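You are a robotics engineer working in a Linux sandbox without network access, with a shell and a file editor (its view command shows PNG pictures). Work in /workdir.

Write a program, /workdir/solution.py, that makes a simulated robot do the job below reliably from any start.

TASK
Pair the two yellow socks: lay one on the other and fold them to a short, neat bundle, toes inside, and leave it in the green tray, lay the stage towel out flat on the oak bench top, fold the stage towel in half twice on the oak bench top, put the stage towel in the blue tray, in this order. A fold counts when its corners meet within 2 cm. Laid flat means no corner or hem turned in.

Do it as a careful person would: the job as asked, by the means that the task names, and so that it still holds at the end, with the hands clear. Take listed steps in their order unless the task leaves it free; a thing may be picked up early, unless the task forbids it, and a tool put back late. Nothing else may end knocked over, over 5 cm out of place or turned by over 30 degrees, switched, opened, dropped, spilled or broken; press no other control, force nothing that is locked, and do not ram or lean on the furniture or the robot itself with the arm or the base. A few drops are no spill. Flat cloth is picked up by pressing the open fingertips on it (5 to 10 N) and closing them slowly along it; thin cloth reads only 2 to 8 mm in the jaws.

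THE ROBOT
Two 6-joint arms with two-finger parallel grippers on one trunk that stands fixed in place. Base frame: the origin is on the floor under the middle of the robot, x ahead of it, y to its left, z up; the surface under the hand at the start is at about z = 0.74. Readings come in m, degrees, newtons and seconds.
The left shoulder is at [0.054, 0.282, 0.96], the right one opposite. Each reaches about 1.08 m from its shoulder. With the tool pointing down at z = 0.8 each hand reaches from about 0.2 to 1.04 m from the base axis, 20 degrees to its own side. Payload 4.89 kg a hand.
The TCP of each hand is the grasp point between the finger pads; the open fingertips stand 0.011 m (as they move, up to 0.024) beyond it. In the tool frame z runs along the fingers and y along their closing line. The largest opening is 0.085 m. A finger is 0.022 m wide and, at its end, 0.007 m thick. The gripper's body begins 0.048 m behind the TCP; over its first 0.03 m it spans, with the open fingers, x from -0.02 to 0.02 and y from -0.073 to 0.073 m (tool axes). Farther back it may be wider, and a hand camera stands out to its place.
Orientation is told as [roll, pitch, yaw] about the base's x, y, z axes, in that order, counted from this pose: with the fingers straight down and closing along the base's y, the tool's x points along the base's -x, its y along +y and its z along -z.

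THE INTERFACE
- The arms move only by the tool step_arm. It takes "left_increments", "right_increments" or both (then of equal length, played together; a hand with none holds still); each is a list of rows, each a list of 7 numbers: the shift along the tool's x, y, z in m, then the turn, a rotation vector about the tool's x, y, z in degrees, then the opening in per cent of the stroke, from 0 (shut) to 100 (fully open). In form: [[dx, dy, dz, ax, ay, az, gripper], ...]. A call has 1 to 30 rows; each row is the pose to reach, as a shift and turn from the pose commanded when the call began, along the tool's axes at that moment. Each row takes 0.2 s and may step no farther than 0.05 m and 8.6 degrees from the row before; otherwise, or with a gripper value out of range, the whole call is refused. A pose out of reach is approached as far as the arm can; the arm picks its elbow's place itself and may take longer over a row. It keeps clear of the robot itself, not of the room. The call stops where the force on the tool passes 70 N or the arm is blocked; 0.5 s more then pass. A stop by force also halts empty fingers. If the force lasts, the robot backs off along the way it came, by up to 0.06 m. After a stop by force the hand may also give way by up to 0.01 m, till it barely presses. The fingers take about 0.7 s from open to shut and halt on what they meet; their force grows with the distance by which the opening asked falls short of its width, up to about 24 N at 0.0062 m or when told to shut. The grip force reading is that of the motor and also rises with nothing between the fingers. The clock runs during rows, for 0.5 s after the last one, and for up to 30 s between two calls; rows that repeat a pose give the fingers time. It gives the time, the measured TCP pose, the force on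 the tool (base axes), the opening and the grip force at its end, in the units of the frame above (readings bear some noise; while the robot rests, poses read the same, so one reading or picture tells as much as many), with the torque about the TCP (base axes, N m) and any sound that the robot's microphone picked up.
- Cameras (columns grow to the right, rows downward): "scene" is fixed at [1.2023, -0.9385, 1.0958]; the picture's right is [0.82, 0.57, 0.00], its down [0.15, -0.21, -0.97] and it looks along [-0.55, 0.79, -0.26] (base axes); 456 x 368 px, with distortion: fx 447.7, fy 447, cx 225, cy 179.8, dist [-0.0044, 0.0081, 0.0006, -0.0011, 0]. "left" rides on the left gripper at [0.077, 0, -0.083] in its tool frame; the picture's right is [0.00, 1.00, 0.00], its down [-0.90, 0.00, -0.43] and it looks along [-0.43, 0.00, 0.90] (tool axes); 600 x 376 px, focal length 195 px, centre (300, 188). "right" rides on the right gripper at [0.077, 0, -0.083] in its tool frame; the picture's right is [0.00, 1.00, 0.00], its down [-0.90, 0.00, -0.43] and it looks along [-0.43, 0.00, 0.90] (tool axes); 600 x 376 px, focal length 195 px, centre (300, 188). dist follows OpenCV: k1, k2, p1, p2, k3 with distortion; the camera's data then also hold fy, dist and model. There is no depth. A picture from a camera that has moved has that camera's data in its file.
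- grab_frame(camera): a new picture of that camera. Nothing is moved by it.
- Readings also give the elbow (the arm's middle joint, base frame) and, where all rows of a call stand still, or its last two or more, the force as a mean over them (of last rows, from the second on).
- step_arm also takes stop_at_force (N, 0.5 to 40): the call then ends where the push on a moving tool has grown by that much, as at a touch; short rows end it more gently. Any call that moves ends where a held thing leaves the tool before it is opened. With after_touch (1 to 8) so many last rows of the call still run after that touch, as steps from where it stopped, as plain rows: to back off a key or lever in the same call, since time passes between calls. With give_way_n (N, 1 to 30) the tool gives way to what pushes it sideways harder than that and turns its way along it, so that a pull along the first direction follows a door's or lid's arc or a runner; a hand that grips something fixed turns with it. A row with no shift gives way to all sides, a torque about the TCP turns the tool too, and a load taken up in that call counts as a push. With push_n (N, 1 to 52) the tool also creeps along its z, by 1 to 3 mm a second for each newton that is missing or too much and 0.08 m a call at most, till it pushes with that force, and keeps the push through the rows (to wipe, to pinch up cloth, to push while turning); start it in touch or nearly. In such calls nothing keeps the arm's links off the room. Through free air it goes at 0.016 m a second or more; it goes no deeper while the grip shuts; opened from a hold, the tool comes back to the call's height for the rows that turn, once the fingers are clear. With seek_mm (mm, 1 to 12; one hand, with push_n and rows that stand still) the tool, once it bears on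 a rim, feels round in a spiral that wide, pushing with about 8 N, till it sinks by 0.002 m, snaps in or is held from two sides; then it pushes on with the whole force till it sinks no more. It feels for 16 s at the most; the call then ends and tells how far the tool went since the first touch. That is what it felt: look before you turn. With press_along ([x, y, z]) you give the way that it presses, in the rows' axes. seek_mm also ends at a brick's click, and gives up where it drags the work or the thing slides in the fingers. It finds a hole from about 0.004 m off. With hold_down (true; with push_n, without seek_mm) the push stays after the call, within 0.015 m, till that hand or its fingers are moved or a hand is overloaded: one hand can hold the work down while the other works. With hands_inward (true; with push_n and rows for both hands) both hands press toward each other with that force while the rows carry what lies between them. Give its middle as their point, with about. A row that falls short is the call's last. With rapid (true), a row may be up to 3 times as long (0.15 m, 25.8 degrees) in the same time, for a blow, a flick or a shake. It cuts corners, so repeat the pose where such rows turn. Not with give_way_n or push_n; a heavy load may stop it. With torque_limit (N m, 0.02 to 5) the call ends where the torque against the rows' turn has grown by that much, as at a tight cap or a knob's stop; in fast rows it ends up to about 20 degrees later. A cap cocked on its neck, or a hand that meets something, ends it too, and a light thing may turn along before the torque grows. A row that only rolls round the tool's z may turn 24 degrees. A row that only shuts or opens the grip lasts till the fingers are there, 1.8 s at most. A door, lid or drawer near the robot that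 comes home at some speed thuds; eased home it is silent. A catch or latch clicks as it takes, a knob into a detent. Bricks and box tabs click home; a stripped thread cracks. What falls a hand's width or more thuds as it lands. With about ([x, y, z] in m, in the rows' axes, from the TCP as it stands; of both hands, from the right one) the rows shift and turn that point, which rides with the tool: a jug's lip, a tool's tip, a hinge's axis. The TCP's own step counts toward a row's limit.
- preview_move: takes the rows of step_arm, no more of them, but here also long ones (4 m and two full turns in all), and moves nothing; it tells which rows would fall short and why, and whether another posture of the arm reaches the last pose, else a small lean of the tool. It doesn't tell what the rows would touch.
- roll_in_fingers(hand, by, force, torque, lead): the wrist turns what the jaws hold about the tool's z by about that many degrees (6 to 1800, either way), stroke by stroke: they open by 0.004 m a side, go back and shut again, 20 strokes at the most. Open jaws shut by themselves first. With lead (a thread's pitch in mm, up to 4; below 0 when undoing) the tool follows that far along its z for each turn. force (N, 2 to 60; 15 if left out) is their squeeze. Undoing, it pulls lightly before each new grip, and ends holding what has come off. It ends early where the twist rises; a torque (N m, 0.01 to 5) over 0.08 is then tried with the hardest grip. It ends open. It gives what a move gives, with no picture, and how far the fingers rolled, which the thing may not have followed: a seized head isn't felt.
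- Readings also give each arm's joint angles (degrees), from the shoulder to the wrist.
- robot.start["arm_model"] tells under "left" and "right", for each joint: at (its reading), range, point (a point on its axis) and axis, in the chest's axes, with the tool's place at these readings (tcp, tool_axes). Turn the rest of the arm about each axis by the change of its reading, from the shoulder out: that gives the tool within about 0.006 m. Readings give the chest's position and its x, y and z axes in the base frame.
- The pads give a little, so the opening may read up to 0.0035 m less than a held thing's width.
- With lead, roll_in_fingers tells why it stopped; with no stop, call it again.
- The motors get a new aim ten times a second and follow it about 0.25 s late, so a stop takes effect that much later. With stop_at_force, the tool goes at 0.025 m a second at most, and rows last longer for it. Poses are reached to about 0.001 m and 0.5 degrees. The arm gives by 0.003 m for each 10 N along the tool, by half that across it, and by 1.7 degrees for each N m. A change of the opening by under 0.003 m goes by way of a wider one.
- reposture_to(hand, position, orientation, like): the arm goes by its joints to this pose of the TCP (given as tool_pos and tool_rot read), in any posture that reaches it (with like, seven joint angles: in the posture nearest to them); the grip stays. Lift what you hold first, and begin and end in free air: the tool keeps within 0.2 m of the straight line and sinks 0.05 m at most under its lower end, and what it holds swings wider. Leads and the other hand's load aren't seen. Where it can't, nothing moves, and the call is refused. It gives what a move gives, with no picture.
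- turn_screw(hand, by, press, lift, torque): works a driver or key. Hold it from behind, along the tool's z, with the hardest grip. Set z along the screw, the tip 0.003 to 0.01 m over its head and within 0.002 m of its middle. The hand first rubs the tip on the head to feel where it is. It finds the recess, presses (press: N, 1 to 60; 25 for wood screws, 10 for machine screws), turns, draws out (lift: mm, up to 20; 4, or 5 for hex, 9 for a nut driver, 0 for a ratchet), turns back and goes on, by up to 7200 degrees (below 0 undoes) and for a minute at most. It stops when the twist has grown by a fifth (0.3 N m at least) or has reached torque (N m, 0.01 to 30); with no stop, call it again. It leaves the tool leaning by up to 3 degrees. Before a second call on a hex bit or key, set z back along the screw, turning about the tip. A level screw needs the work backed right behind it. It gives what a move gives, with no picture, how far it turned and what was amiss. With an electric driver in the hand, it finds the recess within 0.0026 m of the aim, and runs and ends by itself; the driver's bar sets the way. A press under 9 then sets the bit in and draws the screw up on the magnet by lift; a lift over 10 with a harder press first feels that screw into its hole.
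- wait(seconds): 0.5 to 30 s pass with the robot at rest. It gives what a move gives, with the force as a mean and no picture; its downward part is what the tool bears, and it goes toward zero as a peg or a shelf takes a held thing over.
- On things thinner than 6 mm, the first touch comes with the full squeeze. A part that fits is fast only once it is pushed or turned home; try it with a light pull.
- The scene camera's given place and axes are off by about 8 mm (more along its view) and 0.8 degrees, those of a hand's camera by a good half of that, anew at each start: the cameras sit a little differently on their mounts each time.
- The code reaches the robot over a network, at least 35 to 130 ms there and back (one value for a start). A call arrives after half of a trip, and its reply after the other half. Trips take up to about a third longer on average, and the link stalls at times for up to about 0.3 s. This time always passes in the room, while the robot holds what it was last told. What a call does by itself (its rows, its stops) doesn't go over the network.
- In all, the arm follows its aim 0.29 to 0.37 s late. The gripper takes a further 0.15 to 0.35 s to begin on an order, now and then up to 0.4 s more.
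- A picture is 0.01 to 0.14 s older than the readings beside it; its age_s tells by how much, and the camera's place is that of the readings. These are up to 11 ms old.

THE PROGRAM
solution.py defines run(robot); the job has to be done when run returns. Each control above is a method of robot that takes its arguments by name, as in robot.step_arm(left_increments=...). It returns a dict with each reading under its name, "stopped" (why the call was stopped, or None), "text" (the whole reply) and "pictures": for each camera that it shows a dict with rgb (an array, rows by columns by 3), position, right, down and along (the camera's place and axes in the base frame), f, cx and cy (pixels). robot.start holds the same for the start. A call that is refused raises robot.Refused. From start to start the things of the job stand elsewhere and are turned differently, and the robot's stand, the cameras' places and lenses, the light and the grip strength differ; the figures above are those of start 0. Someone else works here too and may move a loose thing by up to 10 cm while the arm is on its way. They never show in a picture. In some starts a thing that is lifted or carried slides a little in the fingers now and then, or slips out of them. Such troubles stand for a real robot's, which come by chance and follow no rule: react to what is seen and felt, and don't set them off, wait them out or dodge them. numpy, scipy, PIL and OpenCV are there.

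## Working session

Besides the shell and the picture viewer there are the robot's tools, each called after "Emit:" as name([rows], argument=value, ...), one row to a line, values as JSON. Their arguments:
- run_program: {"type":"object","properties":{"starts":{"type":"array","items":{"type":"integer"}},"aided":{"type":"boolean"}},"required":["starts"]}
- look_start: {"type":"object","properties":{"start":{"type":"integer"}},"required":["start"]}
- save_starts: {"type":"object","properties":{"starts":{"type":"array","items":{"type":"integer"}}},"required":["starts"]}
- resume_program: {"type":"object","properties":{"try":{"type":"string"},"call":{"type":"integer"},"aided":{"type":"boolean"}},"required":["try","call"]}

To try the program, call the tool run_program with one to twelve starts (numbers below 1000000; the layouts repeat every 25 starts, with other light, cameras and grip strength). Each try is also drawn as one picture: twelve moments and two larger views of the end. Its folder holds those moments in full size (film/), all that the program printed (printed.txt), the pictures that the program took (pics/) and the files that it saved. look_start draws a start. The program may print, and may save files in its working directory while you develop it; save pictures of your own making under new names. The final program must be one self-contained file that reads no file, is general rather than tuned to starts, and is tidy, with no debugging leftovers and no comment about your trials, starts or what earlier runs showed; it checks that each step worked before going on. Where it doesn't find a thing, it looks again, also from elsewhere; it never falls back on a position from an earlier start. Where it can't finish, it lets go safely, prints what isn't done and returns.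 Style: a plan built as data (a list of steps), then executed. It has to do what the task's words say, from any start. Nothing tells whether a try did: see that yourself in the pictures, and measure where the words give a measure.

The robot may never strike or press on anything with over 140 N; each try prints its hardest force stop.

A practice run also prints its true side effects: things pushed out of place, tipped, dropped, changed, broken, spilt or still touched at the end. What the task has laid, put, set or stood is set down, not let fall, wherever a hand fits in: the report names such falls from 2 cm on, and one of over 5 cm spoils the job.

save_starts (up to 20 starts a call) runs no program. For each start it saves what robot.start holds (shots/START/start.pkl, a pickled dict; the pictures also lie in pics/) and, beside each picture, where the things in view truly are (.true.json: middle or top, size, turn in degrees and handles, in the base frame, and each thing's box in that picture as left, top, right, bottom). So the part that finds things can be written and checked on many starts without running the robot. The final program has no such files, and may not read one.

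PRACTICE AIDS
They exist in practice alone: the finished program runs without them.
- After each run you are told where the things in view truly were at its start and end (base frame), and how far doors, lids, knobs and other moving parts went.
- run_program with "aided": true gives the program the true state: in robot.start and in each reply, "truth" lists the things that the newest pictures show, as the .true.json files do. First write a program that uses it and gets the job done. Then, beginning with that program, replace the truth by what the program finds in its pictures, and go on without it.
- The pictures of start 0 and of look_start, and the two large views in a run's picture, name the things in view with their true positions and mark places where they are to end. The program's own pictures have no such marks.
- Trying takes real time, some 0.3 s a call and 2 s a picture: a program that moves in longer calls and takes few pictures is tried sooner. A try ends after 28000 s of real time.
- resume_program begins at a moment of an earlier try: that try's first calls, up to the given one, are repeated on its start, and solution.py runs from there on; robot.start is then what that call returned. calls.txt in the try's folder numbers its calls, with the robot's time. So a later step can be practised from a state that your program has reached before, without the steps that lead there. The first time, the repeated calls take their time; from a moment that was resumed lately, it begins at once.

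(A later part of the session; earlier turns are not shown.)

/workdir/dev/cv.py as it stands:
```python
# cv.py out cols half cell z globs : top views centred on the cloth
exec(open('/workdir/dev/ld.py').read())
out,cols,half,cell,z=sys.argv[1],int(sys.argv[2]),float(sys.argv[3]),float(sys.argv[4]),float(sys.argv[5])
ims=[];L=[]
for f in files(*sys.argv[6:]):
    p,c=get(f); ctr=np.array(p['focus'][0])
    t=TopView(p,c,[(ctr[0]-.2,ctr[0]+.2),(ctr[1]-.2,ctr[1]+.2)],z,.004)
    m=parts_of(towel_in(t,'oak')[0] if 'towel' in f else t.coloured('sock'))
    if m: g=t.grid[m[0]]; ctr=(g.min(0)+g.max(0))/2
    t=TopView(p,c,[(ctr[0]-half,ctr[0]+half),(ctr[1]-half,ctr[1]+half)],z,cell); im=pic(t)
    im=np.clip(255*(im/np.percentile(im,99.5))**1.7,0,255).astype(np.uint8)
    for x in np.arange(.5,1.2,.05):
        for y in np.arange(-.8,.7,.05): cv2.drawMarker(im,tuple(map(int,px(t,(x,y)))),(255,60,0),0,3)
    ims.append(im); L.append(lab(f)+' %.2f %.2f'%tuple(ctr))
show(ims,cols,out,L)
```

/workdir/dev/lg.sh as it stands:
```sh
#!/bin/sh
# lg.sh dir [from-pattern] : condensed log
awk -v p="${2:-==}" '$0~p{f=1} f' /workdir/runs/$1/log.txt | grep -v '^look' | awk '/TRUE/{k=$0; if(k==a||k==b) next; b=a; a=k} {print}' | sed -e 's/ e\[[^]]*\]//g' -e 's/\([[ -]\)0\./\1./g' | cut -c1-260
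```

View /workdir/view/a.png

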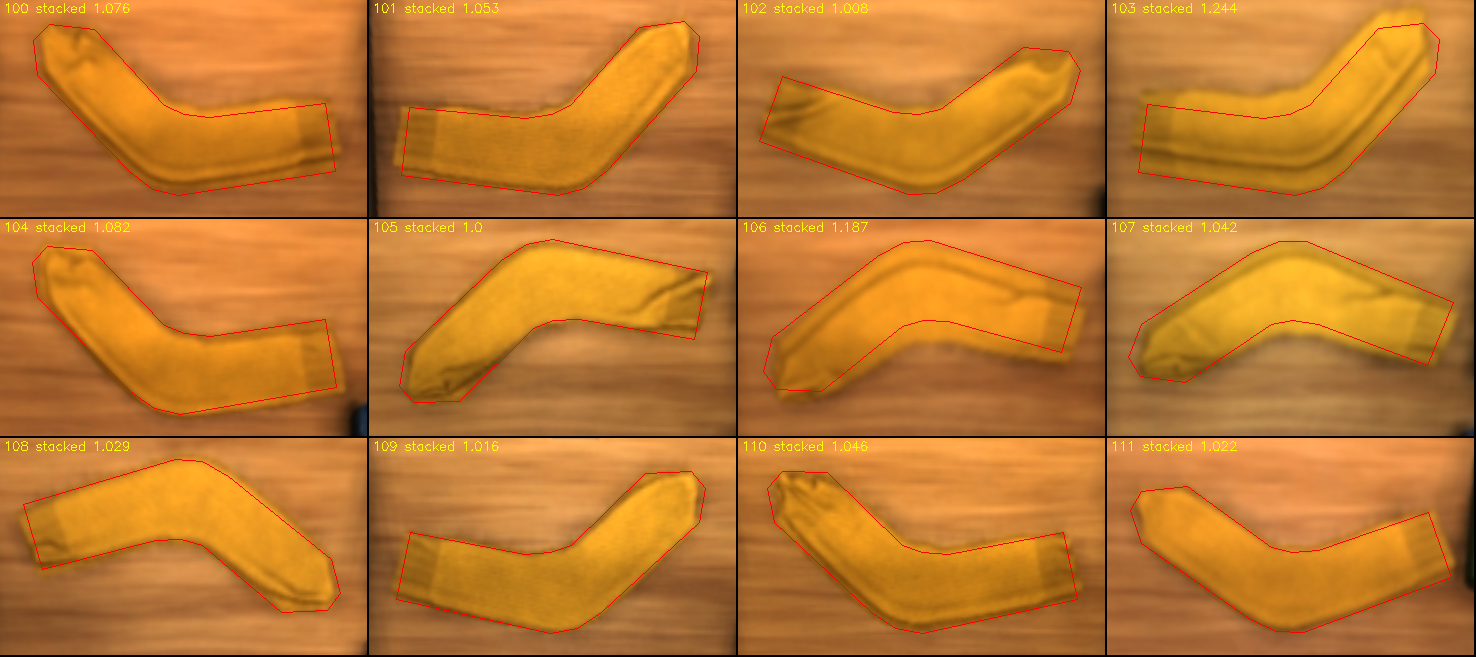

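```bash
cd /workdir/dev; for s in 100 102 103 104 105 106 109 111; do echo $s; ./lg.sh 024_start$s '== stack' | awk '/== fold_toes/{exit} {print}' | grep -A7 -E '^confirm' | cut -c1-200 | sed -n '3,7p'; grep ^socks ../runs/024_start$s/log.txt | tail -1;  done
```

```text
100
[31.8 +30] n11 {'push_n': 7.0}  l: [.639, .139, .745] s285 l[6.0, 2.0] F[-1.3, -1.5, 6.7] gap 2.2 r: [.718, -.154, .745] s105 l[6.0, 2.0] F[.5, .1, 6.3] gap 2.3
[32.8 +10] n2   l: [.639, .139, .757] s285 l[6.0, 2.0] F[-.4, -.2, .6] gap 2.2 r: [.718, -.154, .757] s105 l[6.0, 2.0] F[-1.4, -.9, -.6] gap 2.3
[36.1 +23] n12   l: [.823, .157, .92] s252 l[.0, .0] F[.2, -.1, -.0] gap 1.8 r: [.729, -.132, .92] s72 l[.0, .0] F[.0, .0, -.4] gap 2.3
[39.2 +32] n12   l: [.966, .111, .749] s252 l[9.0, -3.0] F[.2, .7, .8] gap 1.8 r: [.872, -.178, .749] s72 l[.0, .0] F[-.6, -.6, .1] gap 2.3
[41.8 +25] n10   l: [.997, .1, .819] s252 l[17.0, -6.0] F[-.4, .7, .6] gap 15.8 r: [.903, -.188, .819] s72 l[.0, .0] F[.7, .2, -.1] gap 16.3
socks [[[0.741, -0.181], 78.796, 1, 0.002], [[0.862, -0.208], 98.114, -1, 0.002]] 1.95
102
[24.3 +26] n11 {'push_n': 7.0}  l: [.711, .055, .745] s258 l[6.0, -1.0] F[-3.0, .2, 7.0] gap 1.8 r: [.645, -.24, .745] s78 l[6.0, -1.0] F[-1.0, .6, 6.6] gap 2.1
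[25.4 +15] n2   l: [.711, .055, .757] s258 l[6.0, -1.0] F[-.4, -.5, -.3] gap 1.8 r: [.645, -.24, .757] s78 l[6.0, -1.0] F[.4, -.2, .3] gap 2.1
[28.4 +27] n11   l: [.756, -.012, .92] s277 l[.0, .0] F[-.5, -.2, -.1] gap 1.8 r: [.793, -.313, .92] s97 l[.0, .0] F[.4, -.0, -.1] gap 2.1
[31.7 +31] n12   l: [.905, .005, .749] s277 l[5.0, -3.0] F[-.3, -.5, 1.3] gap 1.8 r: [.942, -.296, .749] s97 l[.0, .0] F[-.2, -.5, 1.0] gap 2.1
[34.4 +25] n10   l: [.938, .009, .819] s277 l[12.0, -6.0] F[.3, .5, -.2] gap 15.8 r: [.975, -.292, .819] s97 l[4.0, 1.0] F[.0, -.2, -.9] gap 16.1
socks [[[0.733, 0.084], 283.534, -1, 0.002], [[0.901, 0.038], 250.828, 1, 0.002]] 1.927
103
[25.9 +24] n11 {'push_n': 7.0}  l: [.721, .154, .745] s256 l[6.0, -1.0] F[.1, -.2, 6.0] gap 2.3 r: [.646, -.14, .745] s76 l[6.0, -1.0] F[-1.7, .0, 6.4] gap 2.4
[27.2 +12] n2   l: [.721, .154, .757] s256 l[6.0, -1.0] F[-.1, -.3, .0] gap 2.3 r: [.646, -.14, .757] s76 l[6.0, -1.0] F[.0, -.6, .1] gap 2.4
[30.4 +28] n12   l: [.738, .075, .92] s288 l[.0, .0] F[-.4, -.2, -.2] gap 2.3 r: [.835, -.213, .92] s108 l[.0, .0] F[.2, -.0, .0] gap 2.4
[33.8 +40] n12   l: [.881, .122, .749] s288 l[.0, .0] F[.2, -.3, 1.5] gap 2.3 r: [.977, -.166, .749] s108 l[8.0, 2.0] F[-.5, -.5, 1.1] gap 2.4
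[36.6 +29] n10   l: [.912, .132, .819] s288 l[.0, .0] F[.3, -.6, .3] gap 16.5 r: [1.009, -.155, .819] s108 l[16.0, 5.0] F[-.2, -.1, .3] gap 16.4
socks [[[0.744, 0.182], 281.875, -1, 0.003], [[0.871, 0.153], 262.332, 1, 0.002]] 1.943
104
[31.1 +26] n11 {'push_n': 7.0}  l: [.627, .076, .745] s288 l[6.0, 2.0] F[-1.5, -.2, 7.6] gap 2.1 r: [.721, -.212, .745] s108 l[6.0, 2.0] F[-1.2, .2, 5.5] gap 1.6
[32.3 +11] n2   l: [.627, .076, .757] s288 l[6.0, 2.0] F[.2, .0, .7] gap 2.1 r: [.721, -.212, .757] s108 l[6.0, 2.0] F[-.1, .4, -.6] gap 1.6
[35.6 +38] n13   l: [.82, .108, .92] s253 l[.0, .0] F[-.0, -.5, .1] gap 2.1 r: [.732, -.182, .92] s73 l[.0, .0] F[-.9, -.0, -.2] gap 1.6
[38.8 +40] n12   l: [.964, .065, .749] s253 l[12.0, -5.0] F[.8, 1.0, -.2] gap 2.1 r: [.876, -.225, .749] s73 l[.0, .0] F[.5, .2, .1] gap 1.6
[41.6 +26] n10   l: [.995, .056, .819] s253 l[20.0, -8.0] F[.0, -.5, -.6] gap 15.9 r: [.907, -.235, .819] s73 l[.0, .0] F[.5, -.2, -1.1] gap 15.6
socks [[[0.745, -0.238], 81.861, 1, 0.003], [[0.867, -0.256], 99.392, -1, 0.003]] 2.008
105
[23.2 +23] n11 {'push_n': 7.0}  l: [.768, .105, .745] s256 l[-6.0, 1.0] F[.0, .4, 7.0] gap 2.6 r: [.696, -.189, .745] s76 l[-6.0, 1.0] F[1.2, .3, 5.4] gap 1.8
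[24.2 +8] n2   l: [.768, .105, .757] s256 l[-6.0, 1.0] F[.5, -.4, .6] gap 2.6 r: [.696, -.189, .757] s76 l[-6.0, 1.0] F[.6, .6, .2] gap 1.8
[29.9 +45] n25   l: [1.011, .086, .92] s285 l[25.0, -9.0] F[.6, -.1, -.0] gap 2.6 r: [1.088, -.207, .92] s105 l[37.0, 8.0] F[.7, -.0, .7] gap 1.8
[33.0 +34] n12   l: [.865, .048, .749] s285 l[.0, .0] F[.5, -.1, 1.0] gap 2.3 r: [.943, -.245, .749] s105 l[.0, .0] F[-.4, .6, -.4] gap 1.8
[35.7 +26] n10   l: [.833, .04, .819] s285 l[.0, .0] F[-.6, .4, .2] gap 15.8 r: [.911, -.253, .819] s105 l[.0, .0] F[.5, .4, .8] gap 16.1
socks [[[0.674, -0.217], 102.499, -1, 0.001], [[0.951, -0.276], 78.594, 1, 0.001]] 1.95
106
[32.5 +23] n11 {'push_n': 7.0}  l: [.762, .057, .745] s257 l[-6.0, 1.0] F[.9, 1.2, 7.0] gap 2.3 r: [.694, -.238, .745] s77 l[-6.0, 1.0] F[1.7, -.8, 7.5] gap 2.0
[33.6 +11] n2   l: [.762, .057, .757] s257 l[-6.0, 1.0] F[-.3, .1, -.9] gap 2.3 r: [.694, -.238, .757] s77 l[-6.0, 1.0] F[-.4, .0, .3] gap 2.0
[38.9 +42] n23   l: [1.022, .071, .92] s279 l[28.0, -10.0] F[.5, -.3, .3] gap 2.3 r: [1.071, -.228, .92] s99 l[31.0, 6.0] F[.8, .2, .6] gap 2.0
[41.9 +35] n12   l: [.874, .047, .749] s279 l[.0, .0] F[.2, 1.2, 1.3] gap 2.3 r: [.923, -.252, .749] s99 l[.0, .0] F[.5, -.1, 2.1] gap 2.0
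[44.6 +27] n10   l: [.841, .042, .819] s279 l[.0, .0] F[-.5, .0, -.4] gap 16.3 r: [.891, -.258, .819] s99 l[.0, .0] F[.8, -.4, -.2] gap 16.0
socks [[[0.672, -0.266], 103.277, -1, 0.002], [[0.928, -0.284], 73.193, 1, 0.002]] 1.938
109
[24.5 +20] n11 {'push_n': 7.0}  l: [.68, .042, .745] s289 l[-6.0, -2.0] F[.7, 1.1, 6.4] gap 2.3 r: [.777, -.245, .745] s109 l[-6.0, -2.0] F[1.8, -.2, 6.5] gap 2.5
[25.7 +10] n2   l: [.68, .042, .757] s289 l[-6.0, -2.0] F[-.6, .4, .0] gap 2.3 r: [.777, -.245, .757] s109 l[-6.0, -2.0] F[-.1, -.1, -.4] gap 2.5
[28.9 +22] n12   l: [.74, .014, .92] s284 l[.0, .0] F[.7, -.2, -.1] gap 2.3 r: [.815, -.28, .92] s104 l[.0, .0] F[.4, .3, -.1] gap 2.5
[32.2 +33] n12   l: [.886, .05, .749] s284 l[.0, .0] F[-.2, -.2, .4] gap 2.3 r: [.961, -.243, .749] s104 l[1.0, .0] F[-.4, -.1, 1.4] gap 2.5
[35.1 +31] n10   l: [.918, .058, .819] s284 l[5.0, -2.0] F[.6, .8, .8] gap 16.0 r: [.993, -.235, .819] s104 l[9.0, 2.0] F[-.6, -.3, .0] gap 16.3
socks [[[0.655, 0.068], 262.562, 1, 0.001], [[0.878, 0.082], 258.07, 1, 0.001]] 1.986
111
[32.6 +25] n11 {'push_n': 7.0}  l: [.773, .078, .745] s255 l[-6.0, 2.0] F[1.2, -.2, 6.9] gap 2.5 r: [.692, -.214, .745] s75 l[-6.0, 2.0] F[1.3, -2.0, 7.5] gap 2.4
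[33.7 +10] n2   l: [.773, .078, .757] s255 l[-6.0, 2.0] F[.9, -.9, .7] gap 2.5 r: [.692, -.214, .757] s75 l[-6.0, 2.0] F[-.3, -.3, .2] gap 2.4
[37.1 +28] n13   l: [.794, .071, .92] s264 l[.0, .0] F[.4, -.3, .0] gap 2.5 r: [.76, -.23, .92] s84 l[.0, .0] F[.7, .1, .2] gap 2.4
[40.2 +33] n12   l: [.943, .055, .749] s264 l[8.0, -3.0] F[.4, -.4, .4] gap 2.5 r: [.91, -.246, .749] s84 l[.0, .0] F[-.1, .8, .9] gap 2.4
[43.0 +26] n10   l: [.976, .052, .819] s264 l[16.0, -7.0] F[-.3, -1.1, -.2] gap 16.1 r: [.942, -.25, .819] s84 l[.0, .0] F[.1, .0, .6] gap 16.4
socks [[[0.669, -0.242], 100.766, -1, 0.002], [[0.906, -0.278], 109.855, -1, 0.001]] 1.952
```

```bash
cd /workdir/dev; ls ../runs | cut -c1-3 | uniq -c | tail -14; grep -l TRUE ../runs/*/log.txt | tail -3; f=$(grep -l 'TRUE held' ../runs/*/log.txt | tail -1); echo $f; grep -E 'TRUE|==|RESULT' $f | uniq | tail -30 | cut -c1-230; cat ../runs/024_start111/calls.txt | sed -n '85,130p' | cut -c1-150
```

```text
      1 016
      1 017
      2 018
      4 019
      8 020
      8 021
      4 022
      8 023
     12 024
      1 025
      1 026
      1 027
      1 028
      1 029
../runs/023_start48/log.txt
../runs/023_start8/log.txt
../runs/029_start111/log.txt
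../runs/023_start48/log.txt
== draw_basket
   TRUE  [0.401, -0.15, 0.011] [[0.311, -0.182, 0.006], [0.41, -0.277, 0.027], [0.511, -0.075, 0.002], [0.34, -0.089, 0.001]] top 0.034 sides [0.137, 0.226, 0.172, 0.097]
   TRUE  [0.382, -0.209, 0.008] [[0.285, -0.246, 0.005], [0.431, -0.304, 0.002], [0.454, -0.106, 0.001], [0.396, -0.085, 0.001]] top 0.044 sides [0.157, 0.199, 0.062, 0.196]
== spread_towel
   TRUE  [0.808, 0.302, 0.768] [[0.642, 0.208, 0.754], [0.916, 0.19, 0.747], [0.937, 0.338, 0.783], [0.729, 0.37, 0.75]] top 0.827 sides [0.275, 0.149, 0.21, 0.184]
   TRUE  [0.86, 0.359, 0.762] [[0.689, 0.228, 0.753], [0.976, 0.235, 0.747], [0.987, 0.431, 0.769], [0.776, 0.439, 0.75]] top 0.817 sides [0.287, 0.196, 0.211, 0.228]
   TRUE  [0.787, -0.103, 0.743] [[0.574, -0.253, 0.743], [1.008, -0.244, 0.752], [0.999, 0.051, 0.746], [0.575, 0.043, 0.743]] top 0.752 sides [0.434, 0.295, 0.424, 0.296]
== halve_towel
   TRUE  [0.787, -0.103, 0.743] [[0.574, -0.253, 0.743], [1.008, -0.244, 0.752], [0.999, 0.051, 0.746], [0.575, 0.043, 0.743]] top 0.752 sides [0.434, 0.295, 0.424, 0.296]
   TRUE  [0.646, -0.103, 0.77] [[0.547, -0.251, 0.874], [0.843, -0.246, 0.751], [0.839, 0.05, 0.744], [0.537, 0.04, 0.874]] top 0.891 sides [0.296, 0.296, 0.302, 0.291]
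   TRUE held [0.741, -0.097, 0.747] [[0.631, -0.246, 0.753], [0.843, -0.246, 0.75], [0.844, 0.049, 0.743], [0.635, 0.053, 0.743]] top 0.776 sides [0.212, 0.295, 0.209, 0.299]
   TRUE released [0.742, -0.097, 0.746] [[0.631, -0.246, 0.752], [0.843, -0.247, 0.748], [0.846, 0.053, 0.759], [0.635, 0.053, 0.743]] top 0.759 sides [0.212, 0.3, 0.211, 0.299]
   TRUE  [0.742, -0.097, 0.746] [[0.631, -0.246, 0.752], [0.843, -0.247, 0.748], [0.846, 0.053, 0.759], [0.635, 0.053, 0.743]] top 0.759 sides [0.212, 0.3, 0.211, 0.299]
RESULT 1 {'left': [0.015, 0.002, 0.008], 'right': [0.017, -0.004, -0.004]}
   TRUE  [0.742, -0.097, 0.746] [[0.631, -0.246, 0.752], [0.843, -0.247, 0.748], [0.846, 0.053, 0.759], [0.635, 0.053, 0.743]] top 0.759 sides [0.212, 0.3, 0.211, 0.299]
== quarter_towel
   TRUE  [0.742, -0.097, 0.746] [[0.631, -0.246, 0.752], [0.843, -0.247, 0.748], [0.846, 0.053, 0.759], [0.635, 0.053, 0.743]] top 0.759 sides [0.212, 0.3, 0.211, 0.299]
   TRUE  [0.741, -0.09, 0.76] [[0.63, -0.181, 0.808], [0.846, -0.185, 0.822], [0.847, 0.048, 0.759], [0.633, 0.047, 0.743]] top 0.828 sides [0.216, 0.233, 0.214, 0.228]
   TRUE  [0.741, -0.09, 0.76] [[0.63, -0.182, 0.808], [0.846, -0.185, 0.822], [0.847, 0.048, 0.759], [0.633, 0.047, 0.743]] top 0.827 sides [0.216, 0.233, 0.214, 0.229]
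   TRUE  [0.643, -0.088, 0.769] [[0.584, -0.207, 0.849], [0.779, -0.177, 0.758], [0.761, 0.036, 0.743], [0.581, 0.012, 0.837]] top 0.852 sides [0.197, 0.214, 0.182, 0.219]
   TRUE  [0.643, -0.088, 0.769] [[0.583, -0.207, 0.849], [0.779, -0.177, 0.758], [0.761, 0.036, 0.743], [0.581, 0.012, 0.837]] top 0.853 sides [0.198, 0.214, 0.182, 0.219]
   TRUE held [0.711, -0.077, 0.754] [[0.642, -0.186, 0.749], [0.781, -0.178, 0.744], [0.765, 0.035, 0.745], [0.638, 0.028, 0.743]] top 0.786 sides [0.139, 0.214, 0.127, 0.214]
   TRUE released [0.713, -0.076, 0.752] [[0.638, -0.183, 0.749], [0.807, -0.172, 0.745], [0.78, 0.039, 0.77], [0.638, 0.029, 0.743]] top 0.779 sides [0.169, 0.213, 0.142, 0.212]
   TRUE  [0.713, -0.076, 0.752] [[0.638, -0.183, 0.749], [0.807, -0.172, 0.745], [0.78, 0.039, 0.77], [0.638, 0.029, 0.743]] top 0.779 sides [0.169, 0.213, 0.142, 0.212]
RESULT 2 {'left': [0.03, 0.019, 0.004], 'right': [0.011, 0.019, 0.011]}
   TRUE  [0.713, -0.076, 0.752] [[0.638, -0.183, 0.749], [0.807, -0.172, 0.745], [0.78, 0.039, 0.77], [0.638, 0.029, 0.743]] top 0.779 sides [0.169, 0.213, 0.142, 0.212]
== stow_towel
   TRUE  [0.713, -0.076, 0.752] [[0.638, -0.183, 0.749], [0.807, -0.172, 0.745], [0.78, 0.039, 0.77], [0.638, 0.029, 0.743]] top 0.779 sides [0.169, 0.213, 0.142, 0.212]
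   TRUE  [0.713, -0.067, 0.77] [[0.658, -0.153, 0.813], [0.794, -0.144, 0.83], [0.782, 0.036, 0.769], [0.639, 0.027, 0.743]] top 0.842 sides [0.136, 0.18, 0.143, 0.181]
   TRUE  [0.698, -0.538, 0.757] [[0.646, -0.638, 0.774], [0.771, -0.66, 0.747], [0.788, -0.445, 0.755], [0.642, -0.432, 0.765]] top 0.787 sides [0.127, 0.216, 0.147, 0.206]
85 174.6 s grab_frame
86 174.7 s grab_frame
87 178.8 s step_arm
88 180.6 s step_arm
89 183.3 s step_arm
90 183.4 s grab_frame
91 183.4 s grab_frame
92 185.0 s step_arm
93 188.3 s step_arm
94 188.4 s grab_frame
95 192.4 s step_arm
96 192.4 s grab_frame
97 192.5 s grab_frame
98 194.0 s step_arm
99 197.7 s step_arm
100 199.5 s step_arm
101 201.0 s step_arm
102 201.1 s grab_frame
103 201.1 s grab_frame
104 204.1 s step_arm
105 204.2 s grab_frame
106 204.2 s grab_frame
107 207.4 s step_arm
108 210.0 s step_arm
109 212.7 s step_arm
110 212.8 s grab_frame
111 212.8 s grab_frame
112 214.4 s step_arm
113 216.6 s step_arm
114 216.6 s grab_frame
115 219.8 s step_arm
116 219.8 s grab_frame
117 223.7 s step_arm
118 223.7 s grab_frame
119 225.2 s step_arm
120 228.2 s step_arm
121 229.3 s step_arm
122 230.9 s step_arm
123 230.9 s grab_frame
124 234.9 s step_arm
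125 240.2 s step_arm
126 241.8 s step_arm
127 244.5 s step_arm
128 246.2 s step_arm
129 246.3 s grab_frame
130 248.0 s step_arm
```

```bash
cd /workdir/dev; python3 t8.py; grep -h RESULT ../runs/024_start*/log.txt | cut -c1-100 | sort | head -30; python3 - <<'E'
import glob
for r in sorted(glob.glob('/workdir/runs/024_start*'))[:1]:
    print(sorted(f.split('/')[-1] for f in glob.glob(r+'/v*halve*')))
E
python3 cv.py a 4 .175 .001 .75 '024_start*:halve_towel'
```

```text
100 l: tab 20->22 over  -6 len 215 r: tab 13->17 over   4 len 223 | l: tab 30->38 over  10 len 151 r: tab 16->18 over  11 len 155
101 l: tab 10->10 over   0 len 216 r: tab 18->21 over   0 len 218 | l: tab 22->23 over  21 len 154 r: tab 13->13 over  20 len 155
102 l: tab 36->35 over  -4 len 214 r: tab 13->16 over  -8 len 227 | l: tab 27->28 over  10 len 144 r: tab 24->21 over   0 len 157
103 l: tab 27->27 over  -2 len 215 r: tab 18->22 over  -4 len 223 | l: tab 26->33 over  22 len 162 r: tab 17->15 over  13 len 158
104 l: tab 31->31 over   4 len 225 r: tab 10->12 over   4 len 232 | l: tab 23->35 over  33 len 167 r: tab 12->9 over  22 len 163
105 l: tab 35->36 over  -3 len 213 r: tab 23->25 over  -4 len 217 | l: tab 34->36 over  -5 len 145 r: tab 21->20 over   2 len 157
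106 
107 l: tab 26->26 over   2 len 211 r: tab 13->15 over   2 len 222 | l: tab 34->47 over  24 len 153 r: tab 21->18 over  12 len 154
108 l: tab 11->12 over  18 len 237 r: tab 35->35 over  10 len 211 | l: tab 23->26 over   2 len 164 r: tab 26->21 over  -2 len 145
109 l: tab 30->29 over  -4 len 213 r: tab 12->14 over  -0 len 221 | l: tab 30->32 over  16 len 155 r: tab 12->11 over  22 len 160
110 l: tab 19->19 over  12 len 217 r: tab 33->33 over   1 len 214 | l: tab 18->32 over  37 len 167 r: tab 19->18 over  16 len 158
111 l: tab 31->31 over  -4 len 212 r: tab 21->22 over   3 len 217 | l: tab 35->36 over  -9 len 146 r: tab 15->12 over  19 len 164
RESULT 1 {'left': [0.01, 0.0, 0.002], 'right': [0.018, 0.0, -0.004]}
RESULT 1 {'left': [0.011, 0.018, -0.001], 'right': [0.035, 0.01, -0.001]}
RESULT 1 {'left': [0.019, 0.012, 0.003], 'right': [0.033, 0.001, 0.008]}
RESULT 1 {'left': [0.02, -0.006, 0.006], 'right': [0.013, 0.004, 0.008]}
RESULT 1 {'left': [0.026, 0.002, 0.006], 'right': [0.013, 0.002, 0.006]}
RESULT 1 {'left': [0.027, -0.002, 0.004], 'right': [0.018, -0.004, -0.002]}
RESULT 1 {'left': [0.03, -0.004, 0.006], 'right': [0.012, -0.0, -0.001]}
RESULT 1 {'left': [0.031, -0.004, 0.006], 'right': [0.021, 0.003, 0.0]}
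RESULT 1 {'left': [0.031, 0.004, 0.004], 'right': [0.01, 0.004, 0.012]}
RESULT 1 {'left': [0.035, -0.003, 0.012], 'right': [0.023, -0.004, -0.004]}
RESULT 1 {'left': [0.036, -0.004, 0.006], 'right': [0.013, -0.008, -0.0]}
RESULT 2 {'left': [0.018, 0.037, -0.0], 'right': [0.019, 0.016, 0.01]}
RESULT 2 {'left': [0.022, 0.021, -0.029], 'right': [0.013, 0.02, 0.006]}
RESULT 2 {'left': [0.023, 0.002, -0.003], 'right': [0.026, -0.002, 0.013]}
RESULT 2 {'left': [0.023, 0.033, -0.019], 'right': [0.012, 0.022, 0.007]}
RESULT 2 {'left': [0.026, 0.022, -0.017], 'right': [0.017, 0.013, 0.0]}
RESULT 2 {'left': [0.027, 0.01, 0.002], 'right': [0.024, 0.0, 0.0]}
RESULT 2 {'left': [0.03, 0.01, -0.005], 'right': [0.016, 0.011, 0.009]}
RESULT 2 {'left': [0.03, 0.016, -0.011], 'right': [0.012, 0.022, 0.01]}
RESULT 2 {'left': [0.034, -0.005, 0.005], 'right': [0.021, 0.002, 0.009]}
RESULT 2 {'left': [0.034, 0.024, 0.002], 'right': [0.021, 0.012, 0.01]}
RESULT 2 {'left': [0.035, -0.009, 0.004], 'right': [0.015, 0.019, 0.01]}
['v022_left_halve_towel.pkl', 'v023_right_halve_towel.pkl', 'v024_left_halve_towel.pkl', 'v025_right_halve_towel.pkl', 'v026_left_halve_towel.pkl', 'v027_right_halve_towel.pkl', 'v028_right_halve_towel.pkl']
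```

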